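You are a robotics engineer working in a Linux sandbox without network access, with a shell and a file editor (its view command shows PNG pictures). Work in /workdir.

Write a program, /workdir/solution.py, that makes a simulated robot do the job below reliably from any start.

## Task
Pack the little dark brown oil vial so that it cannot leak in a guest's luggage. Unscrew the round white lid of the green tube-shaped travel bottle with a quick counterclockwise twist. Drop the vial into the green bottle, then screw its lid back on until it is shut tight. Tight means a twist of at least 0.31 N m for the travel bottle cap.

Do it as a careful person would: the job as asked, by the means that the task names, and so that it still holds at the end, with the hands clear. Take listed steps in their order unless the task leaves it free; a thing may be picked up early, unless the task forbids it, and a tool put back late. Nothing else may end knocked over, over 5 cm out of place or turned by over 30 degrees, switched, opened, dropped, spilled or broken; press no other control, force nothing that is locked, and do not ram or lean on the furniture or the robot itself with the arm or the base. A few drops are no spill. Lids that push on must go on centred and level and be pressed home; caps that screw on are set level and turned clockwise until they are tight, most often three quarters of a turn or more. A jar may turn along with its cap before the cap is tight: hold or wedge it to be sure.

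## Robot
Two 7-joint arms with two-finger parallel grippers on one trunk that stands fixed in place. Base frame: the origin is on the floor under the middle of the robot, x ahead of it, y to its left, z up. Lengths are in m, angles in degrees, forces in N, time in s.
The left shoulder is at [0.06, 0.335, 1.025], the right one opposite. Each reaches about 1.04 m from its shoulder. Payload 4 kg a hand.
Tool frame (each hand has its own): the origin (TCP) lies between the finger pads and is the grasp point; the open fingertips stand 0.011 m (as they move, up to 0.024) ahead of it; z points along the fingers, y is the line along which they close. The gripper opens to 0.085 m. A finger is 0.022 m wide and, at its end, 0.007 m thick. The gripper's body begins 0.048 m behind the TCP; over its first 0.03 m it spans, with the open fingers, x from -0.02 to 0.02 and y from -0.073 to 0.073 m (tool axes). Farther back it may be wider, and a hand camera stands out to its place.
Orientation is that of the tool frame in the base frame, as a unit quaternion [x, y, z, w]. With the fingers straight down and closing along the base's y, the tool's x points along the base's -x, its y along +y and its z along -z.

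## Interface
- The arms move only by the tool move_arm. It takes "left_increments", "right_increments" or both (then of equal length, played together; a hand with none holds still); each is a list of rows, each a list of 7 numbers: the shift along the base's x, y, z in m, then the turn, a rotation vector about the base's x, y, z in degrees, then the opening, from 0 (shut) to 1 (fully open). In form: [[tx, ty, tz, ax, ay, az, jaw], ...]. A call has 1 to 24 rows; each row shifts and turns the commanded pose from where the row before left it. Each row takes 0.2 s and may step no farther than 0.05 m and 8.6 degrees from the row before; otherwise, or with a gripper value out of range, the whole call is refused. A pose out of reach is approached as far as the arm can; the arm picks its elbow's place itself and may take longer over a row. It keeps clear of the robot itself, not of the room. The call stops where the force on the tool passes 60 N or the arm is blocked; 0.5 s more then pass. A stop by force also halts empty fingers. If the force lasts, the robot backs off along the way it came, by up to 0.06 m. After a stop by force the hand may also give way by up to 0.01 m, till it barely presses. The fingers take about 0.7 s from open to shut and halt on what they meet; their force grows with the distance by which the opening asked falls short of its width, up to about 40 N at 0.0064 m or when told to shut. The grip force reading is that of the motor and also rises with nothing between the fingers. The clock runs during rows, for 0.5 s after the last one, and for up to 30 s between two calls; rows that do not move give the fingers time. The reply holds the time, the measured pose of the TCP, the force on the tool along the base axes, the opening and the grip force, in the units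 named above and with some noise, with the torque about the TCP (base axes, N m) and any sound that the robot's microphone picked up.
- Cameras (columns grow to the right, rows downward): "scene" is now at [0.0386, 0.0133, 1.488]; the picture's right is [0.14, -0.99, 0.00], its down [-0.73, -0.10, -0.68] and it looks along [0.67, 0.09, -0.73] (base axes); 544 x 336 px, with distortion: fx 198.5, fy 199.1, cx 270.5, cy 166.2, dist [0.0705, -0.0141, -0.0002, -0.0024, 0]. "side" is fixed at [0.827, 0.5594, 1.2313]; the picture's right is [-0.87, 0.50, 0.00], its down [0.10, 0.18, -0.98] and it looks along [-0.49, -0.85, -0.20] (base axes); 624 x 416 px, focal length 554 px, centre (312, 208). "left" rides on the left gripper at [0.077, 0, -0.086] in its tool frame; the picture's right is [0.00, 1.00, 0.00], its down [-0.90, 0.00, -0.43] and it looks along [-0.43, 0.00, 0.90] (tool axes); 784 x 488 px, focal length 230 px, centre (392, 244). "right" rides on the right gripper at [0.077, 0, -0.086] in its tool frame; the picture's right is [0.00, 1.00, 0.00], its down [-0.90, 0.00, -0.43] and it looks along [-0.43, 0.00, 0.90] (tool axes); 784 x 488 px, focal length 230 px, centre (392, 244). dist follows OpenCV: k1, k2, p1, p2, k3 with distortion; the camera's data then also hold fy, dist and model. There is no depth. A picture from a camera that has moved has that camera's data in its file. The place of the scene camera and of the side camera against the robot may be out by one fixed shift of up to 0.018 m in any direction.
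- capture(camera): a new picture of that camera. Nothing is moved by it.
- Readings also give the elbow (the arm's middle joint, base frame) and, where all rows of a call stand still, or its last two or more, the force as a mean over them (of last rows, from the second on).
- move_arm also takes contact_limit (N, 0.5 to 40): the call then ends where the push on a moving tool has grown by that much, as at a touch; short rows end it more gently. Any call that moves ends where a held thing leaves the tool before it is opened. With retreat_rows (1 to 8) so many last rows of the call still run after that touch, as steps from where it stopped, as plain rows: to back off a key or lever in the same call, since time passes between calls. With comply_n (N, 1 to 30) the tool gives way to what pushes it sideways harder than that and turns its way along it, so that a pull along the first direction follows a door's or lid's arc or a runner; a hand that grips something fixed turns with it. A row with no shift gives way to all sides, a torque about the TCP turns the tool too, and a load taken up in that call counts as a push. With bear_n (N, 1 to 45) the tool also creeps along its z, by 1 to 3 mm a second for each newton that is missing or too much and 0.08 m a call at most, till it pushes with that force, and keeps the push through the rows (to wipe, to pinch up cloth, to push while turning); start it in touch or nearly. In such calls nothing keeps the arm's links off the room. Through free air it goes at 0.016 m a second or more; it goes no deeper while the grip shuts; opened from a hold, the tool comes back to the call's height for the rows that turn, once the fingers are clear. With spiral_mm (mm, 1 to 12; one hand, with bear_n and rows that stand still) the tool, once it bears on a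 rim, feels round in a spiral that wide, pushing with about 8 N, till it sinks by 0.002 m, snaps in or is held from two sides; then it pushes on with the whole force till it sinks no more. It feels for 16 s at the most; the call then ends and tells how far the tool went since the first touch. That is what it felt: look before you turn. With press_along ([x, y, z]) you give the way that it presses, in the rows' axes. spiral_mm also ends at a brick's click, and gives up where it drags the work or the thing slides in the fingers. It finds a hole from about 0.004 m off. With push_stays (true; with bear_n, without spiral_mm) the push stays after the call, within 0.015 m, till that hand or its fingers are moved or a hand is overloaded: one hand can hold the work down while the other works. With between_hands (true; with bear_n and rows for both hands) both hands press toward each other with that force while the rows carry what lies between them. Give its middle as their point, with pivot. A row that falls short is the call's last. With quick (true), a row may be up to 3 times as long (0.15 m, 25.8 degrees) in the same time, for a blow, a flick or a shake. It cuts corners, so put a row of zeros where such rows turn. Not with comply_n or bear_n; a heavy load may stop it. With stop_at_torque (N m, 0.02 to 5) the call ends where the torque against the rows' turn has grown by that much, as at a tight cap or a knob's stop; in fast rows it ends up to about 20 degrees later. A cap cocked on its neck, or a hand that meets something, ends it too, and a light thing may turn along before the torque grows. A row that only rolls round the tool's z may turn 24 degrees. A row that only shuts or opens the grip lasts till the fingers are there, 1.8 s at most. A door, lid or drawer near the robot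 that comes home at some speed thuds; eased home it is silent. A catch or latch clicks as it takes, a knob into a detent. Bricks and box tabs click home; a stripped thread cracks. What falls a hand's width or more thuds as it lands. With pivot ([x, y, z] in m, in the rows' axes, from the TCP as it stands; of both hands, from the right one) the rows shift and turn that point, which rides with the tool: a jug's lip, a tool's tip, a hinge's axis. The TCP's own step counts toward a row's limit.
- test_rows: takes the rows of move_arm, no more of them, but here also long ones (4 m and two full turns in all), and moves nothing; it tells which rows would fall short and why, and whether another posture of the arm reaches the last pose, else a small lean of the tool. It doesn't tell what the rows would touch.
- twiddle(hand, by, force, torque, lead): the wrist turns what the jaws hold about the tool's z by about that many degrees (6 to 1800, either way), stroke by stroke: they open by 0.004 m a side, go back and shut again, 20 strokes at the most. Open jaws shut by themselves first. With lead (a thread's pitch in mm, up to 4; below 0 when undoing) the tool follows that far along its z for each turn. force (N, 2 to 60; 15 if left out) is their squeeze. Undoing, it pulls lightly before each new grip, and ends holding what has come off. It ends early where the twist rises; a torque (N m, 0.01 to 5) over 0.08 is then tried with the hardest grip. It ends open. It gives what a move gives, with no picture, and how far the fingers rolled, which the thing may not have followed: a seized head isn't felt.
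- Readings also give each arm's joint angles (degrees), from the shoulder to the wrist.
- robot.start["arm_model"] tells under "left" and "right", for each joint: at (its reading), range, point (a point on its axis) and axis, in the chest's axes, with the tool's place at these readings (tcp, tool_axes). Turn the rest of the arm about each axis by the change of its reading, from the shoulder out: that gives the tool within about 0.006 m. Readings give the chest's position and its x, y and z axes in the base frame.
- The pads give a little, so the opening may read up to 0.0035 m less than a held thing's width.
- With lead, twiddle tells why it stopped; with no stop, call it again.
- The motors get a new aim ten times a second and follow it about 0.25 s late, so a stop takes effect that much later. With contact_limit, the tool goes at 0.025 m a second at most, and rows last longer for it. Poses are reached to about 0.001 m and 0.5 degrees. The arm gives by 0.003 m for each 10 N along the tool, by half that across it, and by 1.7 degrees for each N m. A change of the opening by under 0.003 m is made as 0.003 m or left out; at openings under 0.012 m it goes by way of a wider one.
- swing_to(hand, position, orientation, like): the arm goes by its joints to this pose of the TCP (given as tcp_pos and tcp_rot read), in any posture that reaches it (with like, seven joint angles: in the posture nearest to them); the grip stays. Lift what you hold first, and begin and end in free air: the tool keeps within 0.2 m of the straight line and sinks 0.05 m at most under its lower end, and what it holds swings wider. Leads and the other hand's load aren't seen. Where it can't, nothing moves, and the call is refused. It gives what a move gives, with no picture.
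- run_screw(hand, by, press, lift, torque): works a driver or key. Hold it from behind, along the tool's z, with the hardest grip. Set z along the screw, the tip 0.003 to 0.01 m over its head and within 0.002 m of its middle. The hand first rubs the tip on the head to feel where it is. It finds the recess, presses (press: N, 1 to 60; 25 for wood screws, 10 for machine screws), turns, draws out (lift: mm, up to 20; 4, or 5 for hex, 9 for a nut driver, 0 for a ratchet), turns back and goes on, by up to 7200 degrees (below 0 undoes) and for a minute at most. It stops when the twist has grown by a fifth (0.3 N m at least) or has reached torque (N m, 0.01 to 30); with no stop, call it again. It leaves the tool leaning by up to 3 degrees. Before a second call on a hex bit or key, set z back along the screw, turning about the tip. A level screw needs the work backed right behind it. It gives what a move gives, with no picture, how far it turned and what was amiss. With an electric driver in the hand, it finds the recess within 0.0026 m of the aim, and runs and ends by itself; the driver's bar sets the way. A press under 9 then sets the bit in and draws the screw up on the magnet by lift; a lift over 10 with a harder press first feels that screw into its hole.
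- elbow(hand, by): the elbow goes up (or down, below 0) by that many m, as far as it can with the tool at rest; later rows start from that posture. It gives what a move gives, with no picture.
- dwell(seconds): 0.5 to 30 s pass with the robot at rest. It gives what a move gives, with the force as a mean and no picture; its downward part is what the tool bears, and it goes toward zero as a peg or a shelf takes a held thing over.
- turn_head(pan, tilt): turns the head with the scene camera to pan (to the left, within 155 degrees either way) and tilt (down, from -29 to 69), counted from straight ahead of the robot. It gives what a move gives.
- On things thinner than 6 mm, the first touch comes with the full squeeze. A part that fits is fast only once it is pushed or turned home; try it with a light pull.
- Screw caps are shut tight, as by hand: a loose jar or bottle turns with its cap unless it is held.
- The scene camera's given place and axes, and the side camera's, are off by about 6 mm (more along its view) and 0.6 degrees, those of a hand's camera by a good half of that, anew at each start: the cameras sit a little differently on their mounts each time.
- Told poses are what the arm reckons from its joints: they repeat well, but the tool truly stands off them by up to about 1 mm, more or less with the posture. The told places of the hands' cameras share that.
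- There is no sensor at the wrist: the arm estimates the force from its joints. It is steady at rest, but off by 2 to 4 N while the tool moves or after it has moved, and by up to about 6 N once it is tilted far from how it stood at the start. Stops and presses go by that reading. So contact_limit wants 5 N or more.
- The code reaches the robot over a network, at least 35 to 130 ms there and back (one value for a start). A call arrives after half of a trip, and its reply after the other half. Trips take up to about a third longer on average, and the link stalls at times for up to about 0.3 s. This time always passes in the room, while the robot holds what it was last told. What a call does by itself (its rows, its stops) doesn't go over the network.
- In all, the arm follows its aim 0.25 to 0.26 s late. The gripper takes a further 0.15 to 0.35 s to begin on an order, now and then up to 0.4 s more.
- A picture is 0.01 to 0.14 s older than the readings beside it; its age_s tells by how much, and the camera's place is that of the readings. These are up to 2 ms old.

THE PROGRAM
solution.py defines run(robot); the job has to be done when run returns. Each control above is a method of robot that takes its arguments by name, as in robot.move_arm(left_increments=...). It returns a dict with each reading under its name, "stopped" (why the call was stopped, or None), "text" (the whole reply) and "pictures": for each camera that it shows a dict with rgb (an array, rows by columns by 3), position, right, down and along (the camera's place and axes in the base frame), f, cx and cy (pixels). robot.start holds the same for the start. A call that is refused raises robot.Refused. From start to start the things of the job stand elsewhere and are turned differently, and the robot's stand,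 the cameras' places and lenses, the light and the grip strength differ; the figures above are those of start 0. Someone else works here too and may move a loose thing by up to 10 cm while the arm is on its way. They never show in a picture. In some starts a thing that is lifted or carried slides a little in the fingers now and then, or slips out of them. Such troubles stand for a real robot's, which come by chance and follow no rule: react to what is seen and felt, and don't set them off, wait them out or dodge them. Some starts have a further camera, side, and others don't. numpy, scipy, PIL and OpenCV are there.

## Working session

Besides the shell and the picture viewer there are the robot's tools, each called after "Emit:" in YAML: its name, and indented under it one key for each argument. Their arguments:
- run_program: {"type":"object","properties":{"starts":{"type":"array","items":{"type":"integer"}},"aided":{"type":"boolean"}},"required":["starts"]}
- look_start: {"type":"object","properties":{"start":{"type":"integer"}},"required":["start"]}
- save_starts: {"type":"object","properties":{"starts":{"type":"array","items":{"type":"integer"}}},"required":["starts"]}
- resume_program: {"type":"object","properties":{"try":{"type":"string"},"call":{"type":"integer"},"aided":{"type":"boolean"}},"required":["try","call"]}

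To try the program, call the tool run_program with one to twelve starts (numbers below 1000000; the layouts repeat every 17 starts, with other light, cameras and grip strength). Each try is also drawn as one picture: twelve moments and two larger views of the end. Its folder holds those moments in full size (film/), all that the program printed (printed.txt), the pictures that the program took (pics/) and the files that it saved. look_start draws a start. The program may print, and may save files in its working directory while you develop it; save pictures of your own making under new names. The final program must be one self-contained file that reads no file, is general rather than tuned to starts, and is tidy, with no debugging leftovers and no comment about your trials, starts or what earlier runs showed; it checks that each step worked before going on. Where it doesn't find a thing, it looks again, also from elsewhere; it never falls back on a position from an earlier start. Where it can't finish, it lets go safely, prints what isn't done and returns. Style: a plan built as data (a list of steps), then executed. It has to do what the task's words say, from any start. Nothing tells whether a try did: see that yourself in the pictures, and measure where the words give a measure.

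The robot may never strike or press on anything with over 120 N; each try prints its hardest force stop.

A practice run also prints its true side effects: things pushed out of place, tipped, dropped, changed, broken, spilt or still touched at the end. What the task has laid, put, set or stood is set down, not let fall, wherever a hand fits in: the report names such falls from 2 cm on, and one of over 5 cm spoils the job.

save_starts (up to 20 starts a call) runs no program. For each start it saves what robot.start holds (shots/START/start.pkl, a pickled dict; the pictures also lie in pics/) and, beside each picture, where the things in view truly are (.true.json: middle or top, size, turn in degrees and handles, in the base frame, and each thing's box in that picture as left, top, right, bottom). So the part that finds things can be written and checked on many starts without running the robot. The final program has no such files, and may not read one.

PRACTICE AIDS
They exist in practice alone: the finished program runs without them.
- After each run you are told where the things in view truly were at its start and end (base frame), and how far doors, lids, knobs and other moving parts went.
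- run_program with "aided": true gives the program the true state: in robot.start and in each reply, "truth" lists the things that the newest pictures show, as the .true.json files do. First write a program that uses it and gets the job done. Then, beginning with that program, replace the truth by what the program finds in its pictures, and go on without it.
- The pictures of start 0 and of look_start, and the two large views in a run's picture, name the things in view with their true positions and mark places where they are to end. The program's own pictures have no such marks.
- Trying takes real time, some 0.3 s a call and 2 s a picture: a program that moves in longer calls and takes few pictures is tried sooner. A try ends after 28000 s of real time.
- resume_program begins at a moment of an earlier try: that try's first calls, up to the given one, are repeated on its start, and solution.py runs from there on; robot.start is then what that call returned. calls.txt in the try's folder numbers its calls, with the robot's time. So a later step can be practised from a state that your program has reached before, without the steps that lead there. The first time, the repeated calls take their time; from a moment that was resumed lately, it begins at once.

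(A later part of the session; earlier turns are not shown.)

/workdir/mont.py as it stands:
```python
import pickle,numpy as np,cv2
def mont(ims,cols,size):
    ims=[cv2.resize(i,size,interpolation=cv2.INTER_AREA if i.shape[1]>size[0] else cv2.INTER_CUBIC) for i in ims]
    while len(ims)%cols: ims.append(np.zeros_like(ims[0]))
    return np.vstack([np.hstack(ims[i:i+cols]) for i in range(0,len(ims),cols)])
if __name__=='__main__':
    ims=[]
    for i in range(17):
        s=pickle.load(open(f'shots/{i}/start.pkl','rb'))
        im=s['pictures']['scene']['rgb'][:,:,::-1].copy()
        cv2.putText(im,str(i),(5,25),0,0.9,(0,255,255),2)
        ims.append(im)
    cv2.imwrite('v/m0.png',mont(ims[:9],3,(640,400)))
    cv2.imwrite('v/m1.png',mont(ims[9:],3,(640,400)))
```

```bash
cd /workdir && cut -c1-250 runs/013_start34/log.txt | head -150
```

```text
== calibrate the hand cameras
  4 t15 r n11 j1.00  [500.5, -78.7, 1129.6] F [-0.1, -0.2, -1.5] Tz 0.17 w 85.2 j7 140.8 
== find bottle, lid and vial
  7 t18 r n11 j1.00  [499.5, -330.4, 1151.6] F [-1.4, -0.6, -0.6] Tz 0.09 w 85.2 j7 156.0 
  9 t19 r n1 j1.00  [501.0, -329.3, 1149.2] F [-1.2, -0.4, -0.5] Tz 0.13 w 85.2 j7 154.9 
  11 t22 r n11 j1.00  [499.5, -79.2, 1130.0] F [-0.6, -0.5, -0.4] Tz 0.06 w 85.2 j7 139.6 
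 * locate [pic 5] missing=None lid_on=True vial_in=False bottle [668.1, -2.4, 908.5] ax s0.44 err[1.1, -0.4, 0.5] tilt0 | vial [520.3, -149.5, 891.0] ax s0.58 err[-1.7, -0.5, 0.0] tilt0
 * plan_hold [pic 5] [600.0, -50.0, 908.5] az-50 t12
== hold the bottle
 * plan_hold [pic 5] [600.0, -50.0, 908.5] az-50 t12
  13 t32 l n14 j0.73  [594.7, 83.5, 1025.1] F [0.3, -1.6, 1.0] Tz 0.49 w 62.4 j7 -14.3 
  14 t34 l n5 j0.73  [596.2, 84.5, 925.0] F [-0.4, -1.5, 2.4] Tz 0.17 w 62.4 j7 2.2 
 * sight_bottle [pic 6] bottle [665.4, -0.2, 908.5] ax s0.44 err[-1.6, 1.8, 0.5] tilt0
  16 t35 l n3 j0.73  [630.1, 40.5, 912.3] F [-0.2, -3.2, 0.4] Tz 0.39 w 62.4 j7 -0.2 
 * sight_bottle [pic 7] bottle [666.8, -1.6, 908.5] ax s0.44 err[-0.2, 0.4, 0.5] tilt0
  18 t37 l n4 j0.73  [664.1, 2.9, 902.0] F [0.1, -2.2, 2.3] Tz 0.44 w 62.4 j7 -2.6 
  19 t38 l n1 j0.00  [663.7, 2.7, 902.2] F [0.4, -2.2, 3.1] Tz 0.46 w 41.6 j7 -2.6 
 * sight_bottle [pic 8] bottle [668.2, -1.9, 908.5] ax s0.44 err[1.2, 0.1, -0.5] tilt0
  21 t40 l n4 j0.00  [664.1, 2.6, 916.2] F [0.5, -1.5, 0.8] Tz 0.42 w 41.6 j7 -3.6 
  22 t42 l n7 j0.00  [596.8, -46.3, 915.9] F [0.4, -0.9, 1.3] Tz 0.01 w 41.6 j7 6.1 
  23 t44 l n7 j0.00 {'contact_limit': 7} [597.1, -46.1, 902.2] F [-0.7, -2.5, 1.4] Tz 0.39 w 41.6 j7 6.7 stopped in row 7 (left hand): the force on the tool changed by as much as was asked; the comman
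  24 t45 l n1 j0.73  [597.0, -46.1, 902.1] F [-0.4, -2.6, 0.9] Tz 0.36 w 62.4 j7 6.7 
 * sight_bottle [pic 9] bottle [601.0, -50.7, 908.5] ax s0.44 err[1.0, -0.7, 0.5] tilt0
  26 t46 l n1 j0.73  [598.0, -46.6, 902.4] F [-0.2, -1.4, 0.2] Tz 0.26 w 62.4 j7 6.6 
  27 t48 l n1 j0.00  [597.6, -46.8, 901.5] F [-1.4, -2.1, 1.7] Tz 0.42 w 41.6 j7 7.1 
 * sight_bottle [pic 10] bottle [601.4, -50.7, 908.5] ax s0.44 err[0.4, -0.7, -0.5] tilt0
== unscrew the lid
  29 t49 r n1 j1.00  [499.6, -80.0, 1130.4] F [-0.5, -0.3, 0.2] Tz 0.08 w 85.2 j7 139.7 
  30 t54 r n24 j0.74  [567.6, -61.8, 1054.0] F [-1.1, -0.7, -0.8] Tz 0.05 w 63.2 j7 -31.4 
  31 t58 r n14 j0.74  [601.7, -50.7, 1009.1] F [-0.8, 0.5, 1.2] Tz 0.03 w 63.2 j7 -135.3 
  32 t59 r n1 j0.74  [601.1, -50.4, 1002.9] F [-0.6, 0.4, 1.4] Tz 0.08 w 63.2 j7 -135.5 
 * sight_lid [pic 12] lid [601.4, -51.7, 955.1] ax s0.77 err[0.4, -0.7, 2.1] tilt0
 * adopt_height [pic 12] 862.1
  35 t60 r n2 j0.62  [601.2, -52.0, 987.6] F [-1.1, -0.6, 0.4] Tz 0.05 w 53.2 j7 -134.7 
  36 t61 r n3 j0.62  [601.1, -51.1, 972.5] F [-0.3, -0.5, 0.3] Tz -0.05 w 53.2 j7 -133.8 
  37 t63 r n1 j0.00  [601.6, -51.2, 973.4] F [-0.3, -0.1, -0.3] Tz -0.04 w 40.8 j7 -133.8 
  38 t68 r n15 j0.00 {'quick': True} [601.5, -51.4, 976.8] F [-1.0, -0.7, -0.4] Tz 0.02 w 40.8 j7 128.0 
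  39 t70 r n8 j0.00 {'contact_limit': 10} [601.6, -51.6, 998.7] F [-1.4, -0.4, -0.4] Tz 0.0 w 40.8 j7 129.4 
== lay the lid aside
 * plan_place [pic 12] [640.0, -150.0, 869.1]
  40 t71 r n1 j0.00  [601.4, -51.5, 1006.6] F [-1.1, -0.5, -0.3] Tz -0.02 w 40.8 j7 129.9 
  41 t74 r n8 j0.00  [639.9, -149.8, 1007.4] F [-0.7, 0.6, 0.1] Tz 0.02 w 40.8 j7 130.6 
  42 t76 r n8 j0.00  [640.3, -150.1, 900.8] F [0.2, -0.5, 0.4] Tz 0.19 w 40.8 j7 124.7 
  43 t78 r n7 j0.00 {'contact_limit': 7} [640.1, -150.2, 886.7] F [0.4, -0.8, 1.0] Tz 0.16 w 40.8 j7 124.2 stopped in row 7 (right hand): the force on the tool changed by as much as was asked; the comma
  44 t79 r n1 j0.69  [640.1, -150.2, 886.6] F [0.4, -0.5, 0.5] Tz 0.17 w 58.4 j7 124.2 
  45 t81 r n5 j0.69  [640.0, -149.2, 929.0] F [0.4, -0.7, -0.6] Tz -0.07 w 58.4 j7 126.2 
== drop the vial in
 * plan_grasp [pic 12] [520.3, -149.5, 893.1] az22 t90
  46 t82 r n4 j0.69  [639.7, -150.6, 1011.9] F [-0.3, 0.4, -1.1] Tz 0.02 w 58.4 j7 130.7 
  47 t86 r n19 j0.49  [520.3, -150.7, 1013.2] F [-0.3, 0.4, -0.8] Tz 0.04 w 42.4 j7 -11.5 
  48 t87 r n1 j0.49  [520.4, -148.6, 1015.4] F [-0.2, 0.2, -0.6] Tz 0.02 w 42.4 j7 -11.5 
 * sight [pic 13] vial [520.5, -148.6, 893.1] ax s0.32 err[-1.5, 0.4, 2.1] tilt0
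  50 t90 r n8 j0.49  [520.3, -148.7, 958.9] F [0.5, -0.1, 0.7] Tz 0.04 w 42.4 j7 -13.3 
 * sight [pic 14] vial [522.5, -147.2, 893.1] ax s0.29 err[0.5, 1.8, 2.1] tilt0
  52 t91 r n4 j0.49  [522.2, -146.4, 933.6] F [-0.6, -0.4, 0.0] Tz -0.08 w 42.4 j7 -15.3 
  53 t92 r n1 j0.00  [522.2, -146.5, 933.7] F [-0.7, -0.4, 0.0] Tz -0.09 w 18.4 j7 -15.3 
  54 t93 r n2 j0.00  [522.1, -147.3, 953.7] F [0.2, 0.4, -2.9] Tz -0.1 w 18.0 j7 -14.1 
  55 t95 r n3 j0.00  [544.4, -120.3, 954.8] F [-0.3, -0.2, 0.0] Tz 0.1 w 18.0 j7 -15.4 
  56 t97 r n7 j0.00  [544.0, -120.5, 1046.9] F [-0.6, 0.2, -2.0] Tz 0.01 w 18.0 j7 -12.8 
  57 t98 r n6 j0.00  [602.2, -51.6, 1045.8] F [-0.7, -0.6, -0.9] Tz 0.03 w 17.6 j7 -7.9 
  58 t102 r n13 j0.00 {'contact_limit': 7} [601.3, -51.9, 984.7] F [0.0, 0.5, -0.1] Tz 0.03 w 17.6 j7 -10.4 
  59 t103 r n1 j0.49  [601.3, -51.9, 984.7] F [0.0, 0.7, 0.3] Tz 0.02 w 42.0 j7 -10.4 
  60 t104 r n2 j0.49  [600.7, -51.8, 1025.1] F [0.5, -0.2, -0.6] Tz -0.02 w 42.0 j7 -9.0 
== set the lid on
 * plan_grasp [pic 15] [640.1, -150.2, 869.1] az168 t90
  62 t105 r n1 j0.49  [600.8, -51.8, 1025.1] F [0.3, -0.2, 0.0] Tz -0.03 w 42.0 j7 -9.1 
  63 t109 r n18 j0.69  [640.6, -151.0, 1012.1] F [-0.2, 0.8, -0.7] Tz 0.08 w 59.2 j7 131.9 
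  64 t110 r n2 j0.69  [640.1, -149.9, 967.6] F [0.4, 0.1, -0.8] Tz 0.0 w 59.2 j7 129.5 
 * sight [pic 16] lid [639.8, -150.5, 869.1] ax s0.77 err[-0.2, -0.5, 2.1] tilt0
  66 t112 r n7 j0.69  [639.8, -150.5, 911.6] F [-0.1, 0.2, 0.1] Tz 0.02 w 59.2 j7 126.9 
 * sight [pic 17] lid [638.9, -150.1, 869.1] ax s0.71 err[-1.1, -0.1, 2.1] tilt0
  68 t114 r n4 j0.69  [639.0, -150.8, 887.1] F [0.0, -0.5, 0.3] Tz 0.03 w 59.2 j7 126.4 
  69 t115 r n1 j0.00  [639.1, -150.6, 887.8] F [-0.1, -0.3, -0.3] Tz -0.03 w 40.8 j7 125.9 
  70 t117 r n8 j0.00  [639.2, -149.9, 999.3] F [0.1, -0.6, 0.1] Tz -0.07 w 40.8 j7 131.3 
  71 t120 r n8 j0.00  [600.8, -51.5, 998.6] F [-0.4, -1.0, -0.3] Tz -0.01 w 40.8 j7 130.8 
  72 t121 r n5 j0.00 {'contact_limit': 7} [601.8, -51.6, 986.6] F [-0.2, 0.2, -0.4] Tz 0.03 w 40.8 j7 130.3 
  73 t129 r n3 j0.00 {'bear_n': 8, 'spiral_mm': 4, 'press_along': [0, 0, -1]} [599.4, -50.2, 977.2] F [0.6, 1.1, 0.9] Tz 0.11 w 40.8 j7 129.3 stopped in row 3 (right hand): it sank and bears again, or is held from two sides; the commande
  74 t131 r n1 j0.62  [599.4, -50.3, 977.1] F [-0.2, 0.8, 0.2] Tz 0.11 w 53.6 j7 129.3 
  75 t132 r n4 j0.62  [599.2, -50.5, 1005.5] F [-0.2, -0.4, -0.4] Tz -0.02 w 53.6 j7 130.9 
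 * sight_lid [pic 19] lid [598.5, -50.8, 958.4] ax s0.74 err[-1.5, -0.8, 2.4] tilt0
 * lid_rise [pic 19] 3.3
== screw the lid tight
  78 t134 r n1 j0.74  [600.8, -52.0, 1004.1] F [-0.1, -0.1, 0.1] Tz 0.07 w 63.6 j7 131.1 
 * sight_lid [pic 21] lid [598.5, -50.8, 958.4] ax s0.74 err[-1.5, -0.8, 2.4] tilt0
  81 t135 r n2 j0.62  [599.8, -50.4, 991.7] F [0.1, -0.4, 1.1] Tz 0.08 w 53.6 j7 130.3 
  82 t136 r n4 j0.62  [598.5, -51.3, 976.0] F [-0.1, -0.7, 0.6] Tz -0.01 w 53.6 j7 130.2 
  83 t138 r n1 j0.00  [598.4, -50.8, 976.2] F [-0.2, -0.8, 0.6] Tz -0.01 w 40.8 j7 130.2 
  84 t144 r n24 j0.00 {'bear_n': 6, 'stop_at_torque': 0.6} [600.5, -51.9, 974.3] F [3.6, 0.6, 6.2] Tz 0.0 w 40.8 j7 -53.8 
  85 t149 r n24 j0.00 {'bear_n': 6, 'stop_at_torque': 0.6} [599.6, -52.2, 973.3] F [1.0, -0.3, -0.1] Tz -0.03 w 40.8 j7 -116.0 stopped in row 18 (right hand): the torque grew by the amount asked; the commanded pose is now 
  86 t150 r n2 j0.00  [599.1, -52.3, 973.2] F [0.0, -1.5, -0.5] Tz 0.57 w 40.8 j7 -119.4 
  87 t151 r n3 j0.00  [599.2, -52.4, 973.2] F [-0.3, -1.3, -0.4] Tz 0.56 w 40.8 j7 -119.4 
  88 t152 r n1 j0.62  [599.2, -52.4, 973.1] F [0.0, -0.9, -0.5] Tz 0.04 w 53.6 j7 -120.3 
  89 t154 r n3 j0.62  [599.2, -52.4, 973.2] F [0.1, -0.9, -0.4] Tz 0.04 w 53.6 j7 -120.3 
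  90 t155 r n4 j0.62  [599.8, -52.8, 1003.7] F [-0.6, -0.5, -0.8] Tz -0.03 w 53.6 j7 -120.3 
== put the bottle back
  91 t156 r n1 j0.78  [599.8, -52.7, 1003.7] F [-0.8, -0.5, -0.9] Tz -0.03 w 66.4 j7 -120.3 
  92 t158 r n4 j0.78  [599.7, -52.3, 1033.0] F [-1.3, -0.8, -1.9] Tz -0.1 w 66.4 j7 -120.4 
  93 t158 r n1 j0.78  [599.6, -52.3, 1033.0] F [-1.4, -0.8, -1.9] Tz -0.08 w 66.4 j7 -120.4 
  94 t162 r n13 j0.78  [498.7, -330.8, 1150.0] F [-0.9, -0.6, 0.4] Tz -0.08 w 66.4 j7 -92.3 
  95 t167 r n24 j1.00  [499.2, -330.1, 1150.3] F [-0.2, -0.1, -0.8] Tz 0.01 w 85.2 j7 78.3 
  96 t169 r n9 j1.00  [499.5, -330.0, 1150.3] F [-0.9, -0.2, -1.1] Tz 0.18 w 85.2 j7 150.2 
  97 t171 l n4 j0.00  [596.9, -46.0, 915.5] F [-1.0, -2.0, -0.5] Tz 0.3 w 41.6 j7 6.0 
  98 t173 l n7 j0.00  [664.4, 1.9, 918.2] F [-1.1, -1.0, 0.5] Tz 0.3 w 41.6 j7 -2.3 
  99 t175 l n7 j0.00 {'contact_limit': 7} [664.8, 1.2, 901.5] F [-1.8, -2.1, 5.7] Tz 0.63 w 41.6 j7 -1.0 
  100 t176 l n1 j0.73  [664.8, 1.2, 901.4] F [-0.8, -3.1, 1.6] Tz 0.69 w 62.4 j7 -1.0 
  101 t177 l n1 j0.73  [664.8, 1.2, 901.5] F [-0.7, -3.1, 1.6] Tz 0.69 w 62.4 j7 -1.0 
  102 t179 l n6 j0.73  [614.3, 61.2, 915.5] F [0.2, -3.3, -0.4] Tz 0.49 w 62.4 j7 1.9 
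  103 t180 l n4 j0.73  [614.2, 60.1, 1014.7] F [-0.1, -2.3, 1.5] Tz 0.38 w 62.4 j7 -11.5 
  104 t185 l n15 j1.00  [422.0, 360.3, 1059.8] F [0.0, -1.4, -0.3] Tz 0.29 w 85.2 j7 -39.1 
== check the result
  106 t186 r n1 j1.00  [499.4, -330.2, 1150.3] F [-0.2, -0.1, -1.2] Tz 0.13 w 85.2 j7 150.0 
  108 t188 r n11 j1.00  [501.1, -80.4, 1129.5] F [-0.6, -0.5, 0.4] Tz 0.16 w 85.2 j7 132.1 
 * locate [pic 24] missing=None lid_on=True vial_in=False bottle [669.0, -3.2, 910.6] ax s0.40 err[1.0, -1.2, 2.6] tilt0 | vial [840.2, -564.9, 874.1] ax[-0.2, -1.0, 0.0] s0.48 err[172.2, -560.9, -20.9] tilt0
 !! TROUBLE the bottle does not stand shut with the vial inside
== find bottle, lid and vial
  110 t194 r n11 j1.00  [500.3, -330.8, 1151.2] F [-0.2, 0.5, -0.9] Tz 0.13 w 85.2 j7 150.5 
  112 t195 r n1 j1.00  [499.6, -329.9, 1149.5] F [0.0, -0.3, -0.4] Tz 0.12 w 85.2 j7 150.4 
  114 t198 r n11 j1.00  [500.4, -78.8, 1129.8] F [-1.0, -0.2, -0.6] Tz 0.18 w 85.2 j7 132.2 
 * locate [pic 27] missing=None lid_on=True vial_in=False bottle [668.7, -3.7, 910.6] ax s0.40 err[0.7, -1.7, 2.6] tilt0 | vial [839.8, -564.7, 874.1] ax[-0.2, -1.0, 0.0] s0.47 err[171.8, -560.7, -20.9] tilt0
== stand up what has fallen
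 * plan_place [pic 27] [600.0, -310.0, 874.1]
 * plan_grasp [pic 27] [839.8, -564.7, 874.1] az-100 t65
  116 t201 r n1 j1.00  [499.9, -79.7, 1129.6] F [-0.7, -0.2, -0.7] Tz 0.21 w 85.2 j7 132.4 
  117 t206 r n24 j0.49  [726.2, -388.7, 1052.3] F [0.2, -0.3, -0.4] Tz 0.04 w 42.4 j7 -1.2 
  118 t209 r n12 j0.49  [786.3, -467.6, 1030.1] F [0.0, 0.2, 0.0] Tz 0.08 w 42.4 j7 -47.3  right hand out of reach, approached as far as the arm can: row 7 (row 7: joint 4 at its end (1 is at the shoul
  119 t210 r n10 j0.49  [786.7, -470.1, 1028.4] F [0.4, 1.2, -0.8] Tz 0.03 w 42.4 j7 -49.3  right hand out of reach, approached as far as the arm can: row 1 (row 1: joint 4 at its end (1 is at the shoul
 !! TROUBLE the right hand did not get through
== find bottle, lid and vial
  120 t212 r n1 j0.65  [786.7, -470.4, 1028.3] F [0.2, 1.1, -0.9] Tz 0.06 w 55.2 j7 -49.4 
  121 t213 r n4 j0.65  [784.9, -470.5, 1034.8] F [0.3, 0.3, -1.8] Tz 0.09 w 55.2 j7 -49.3  right hand out of reach, approached as far as the arm can: row 2 (row 2: joint 4 at its end (1 is at the shoul
  122 t214 r n3 j0.65  [784.2, -470.4, 1038.5] F [-0.2, 0.1, -1.9] Tz -0.01 w 55.2 j7 -48.7  right hand out of reach, approached as far as the arm can: row 1 (row 1: joint 4 at its end (1 is at the shoul
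 !! TROUBLE the right hand did not get through
== find bottle, lid and vial
  123 t215 r n1 j0.80  [784.2, -470.5, 1038.3] F [-0.1, 0.3, -1.9] Tz -0.01 w 68.4 j7 -48.7 
  124 t216 r n4 j0.80  [782.4, -470.4, 1045.5] F [-0.8, -0.1, -1.0] Tz 0.01 w 68.4 j7 -48.5  right hand out of reach, approached as far as the arm can: row 2 (row 2: joint 4 at its end (1 is at the shoul
  125 t217 r n3 j0.80  [781.2, -470.2, 1048.5] F [-0.2, 0.2, -1.3] Tz -0.07 w 68.4 j7 -48.4  right hand out of reach, approached as far as the arm can: row 1 (row 1: joint 4 at its end (1 is at the shoul
 !! TROUBLE the right hand did not get through
== find bottle, lid and vial
  126 t218 r n1 j0.96  [781.2, -470.3, 1048.3] F [-0.1, 0.2, -1.4] Tz -0.07 w 81.2 j7 -48.4 
  127 t219 r n4 j0.96  [779.0, -470.4, 1054.3] F [0.1, 0.1, -0.8] Tz -0.03 w 81.2 j7 -48.3  right hand out of reach, approached as far as the arm can: row 2 (row 2: joint 4 at its end (1 is at the shoul
  128 t220 r n3 j0.96  [778.5, -470.0, 1058.8] F [0.4, 0.0, -0.6] Tz 0.01 w 81.2 j7 -48.1  right hand out of reach, approached as far as the arm can: row 1 (row 1: joint 4 at its end (1 is at the shoul
 !! TROUBLE the right hand did not get through
== find bottle, lid and vial
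  129 t226 r n24 j1.00  [540.6, -350.4, 1137.9] F [-1.0, -1.4, -0.2] Tz -0.02 w 85.2 j7 121.8 
  130 t227 r n4 j1.00  [501.2, -329.9, 1151.1] F [-0.2, 0.7, -0.7] Tz 0.06 w 85.2 j7 151.5 
  132 t228 r n1 j1.00  [500.3, -330.6, 1149.8] F [-0.1, 1.0, -0.3] Tz 0.11 w 85.2 j7 152.6 
  134 t231 r n11 j1.00  [500.1, -78.9, 1129.1] F [-0.9, -0.3, 0.1] Tz 0.12 w 85.2 j7 135.3 
 * locate [pic 30] missing=None lid_on=True vial_in=False bottle [668.8, -3.5, 910.6] ax s0.40 err[0.8, -1.5, 2.6] tilt0 | vial [839.5, -564.3, 874.1] ax[-0.2, -1.0, 0.0] s0.46 err[171.5, -560.3, -20.9] tilt0
== stand up what has fallen
 * plan_place [pic 30] [600.0, -310.0, 874.1]
```

View /workdir/runs/013_start34/film.png

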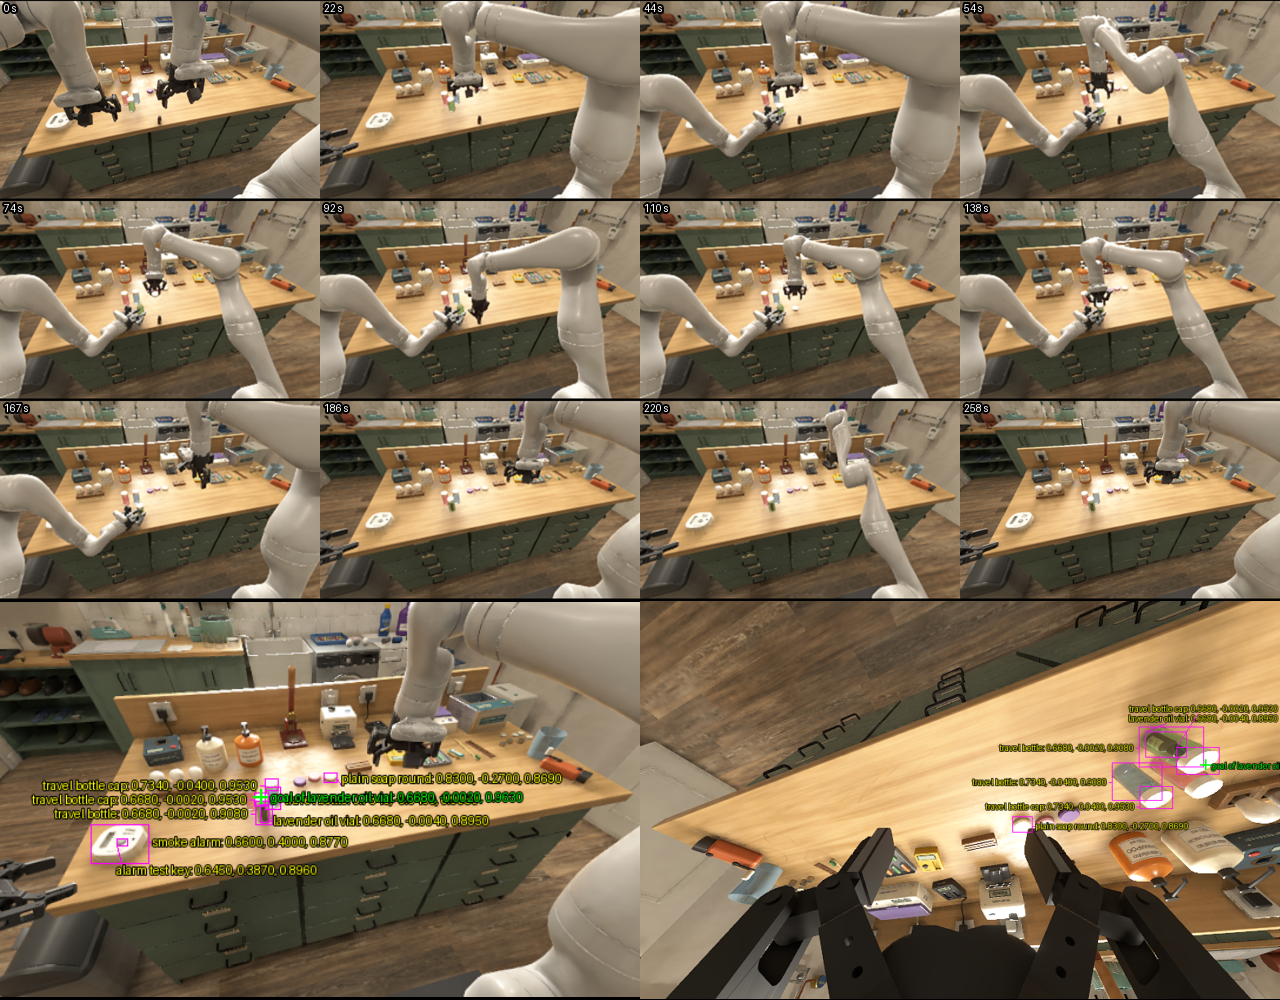

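```bash
cd /workdir && cat ds.py dv.py vt.py dc.py; python dv.py 2 784 488 013:13,14,15,24
```

```text
import pickle,glob,numpy as np
from scipy.spatial.transform import Rotation as Rot
np.set_printoptions(precision=1,suppress=True,linewidth=200)
def load(r):
    D=pickle.load(open(f'runs/{r}/data.pkl','rb')); W={}
    for d in D:
        for t in d['truth'] or []:
            n=t['name']
            if 'vial' in n: W['vial']=t
            elif n.startswith('travel') and (t['yaw']!=90 or ('bottle' in W and np.linalg.norm(np.array(t['centre'][:2])-W['bottle']['centre'][:2])<0.01)): W['lid' if 'cap' in n else 'bottle']=t
        d['W']=dict(W)
    for d in D[:4]:
        d['W']={**D[3]['W'],**d['W']}
    return D
def tool(d,h): return np.array(d['now'][h+'_tcp_pos']),Rot.from_quat(d['now'][h+'_tcp_rot']).as_matrix()
FULL=[p.split('/')[1] for p in sorted(glob.glob('runs/01[01]*/data.pkl'))]
ALL=[p.split('/')[1] for p in sorted(glob.glob('runs/009*/data.pkl'))]+FULL
import sys,pickle,cv2,numpy as np
from mont import mont
# dv.py cols w h run:idx,idx ...
c,w,h=map(int,sys.argv[1:4]); ims=[]
for a in sys.argv[4:]:
    r,ix=a.split(':'); D=pickle.load(open(f'runs/{r}/data.pkl','rb'))
    for i in ix.split(','):
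        d=D[int(i)]; im=cv2.resize(d['pic']['rgb'][:,:,::-1],(w,h),interpolation=cv2.INTER_AREA); cv2.putText(im,f"{r[9:]} {i} {d['tag']} {d['cam']}",(5,18),0,0.6,(0,255,255),2); ims.append(im)
cv2.imwrite('v/m.png',mont(ims,c,(w,h)))
from ds import *
import time,cv2
exec(open('src/a_head.py').read()+open('src/b_vision.py').read())
def mk(d,err=np.zeros(3)):
    h=d['cam']; p,R=tool(d,h); return View(d['pic'],p,R,d['now'][h+'_opening'],err)
def get(D,tag,cam,i=0):
    L=[d for d in D if d['tag']==tag and d['cam'][0]==cam]; return L[i] if L else None
def calib(D):
    return {'right':mount_error([mk(get(D,t,'r')) for t in ('A','B')]),'left':mount_error([mk(get(D,t,'l')) for t in ('A','stand') if get(D,t,'l')])}
def C(d,k): return np.array(d['W'][k]['centre'])
import sys,pickle,cv2,numpy as np
from mont import mont
# dc.py cols scale x0 y0 w h runs(,) tags(tag/cam,)
c=int(sys.argv[1]); sc=float(sys.argv[2]); x0,y0,w,h=map(int,sys.argv[3:7]); ims=[]
for r in sys.argv[7].split(','):
    D=pickle.load(open(f'runs/{r}/data.pkl','rb'))
    for t in sys.argv[8].split(','):
        tag,cam=t.split('/'); L=[d for d in D if d['tag']==tag and d['cam'][0]==cam[0]]
        if not L: ims.append(np.zeros((h,w,3),np.uint8)); continue
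        im=L[0 if len(cam)==1 else int(cam[1:])]['pic']['rgb'][y0:y0+h,x0:x0+w,::-1].copy(); cv2.putText(im,f"{r[9:]} {t}",(3,14),0,0.5,(255,0,0),1); ims.append(im)
cv2.imwrite('v/m.png',mont(ims,c,(int(w*sc),int(h*sc))))Traceback (most recent call last):
  File "/workdir/dv.py", line 6, in <module>
    r,ix=a.split(':'); D=pickle.load(open(f'runs/{r}/data.pkl','rb'))
                                     ~~~~^^^^^^^^^^^^^^^^^^^^^^^^^^^
FileNotFoundError: [Errno 2] No such file or directory: 'runs/013/data.pkl'
```

```bash
cd /workdir && python dv.py 2 784 488 013_start34:13,14,15,24
```

```text
(no output)
```

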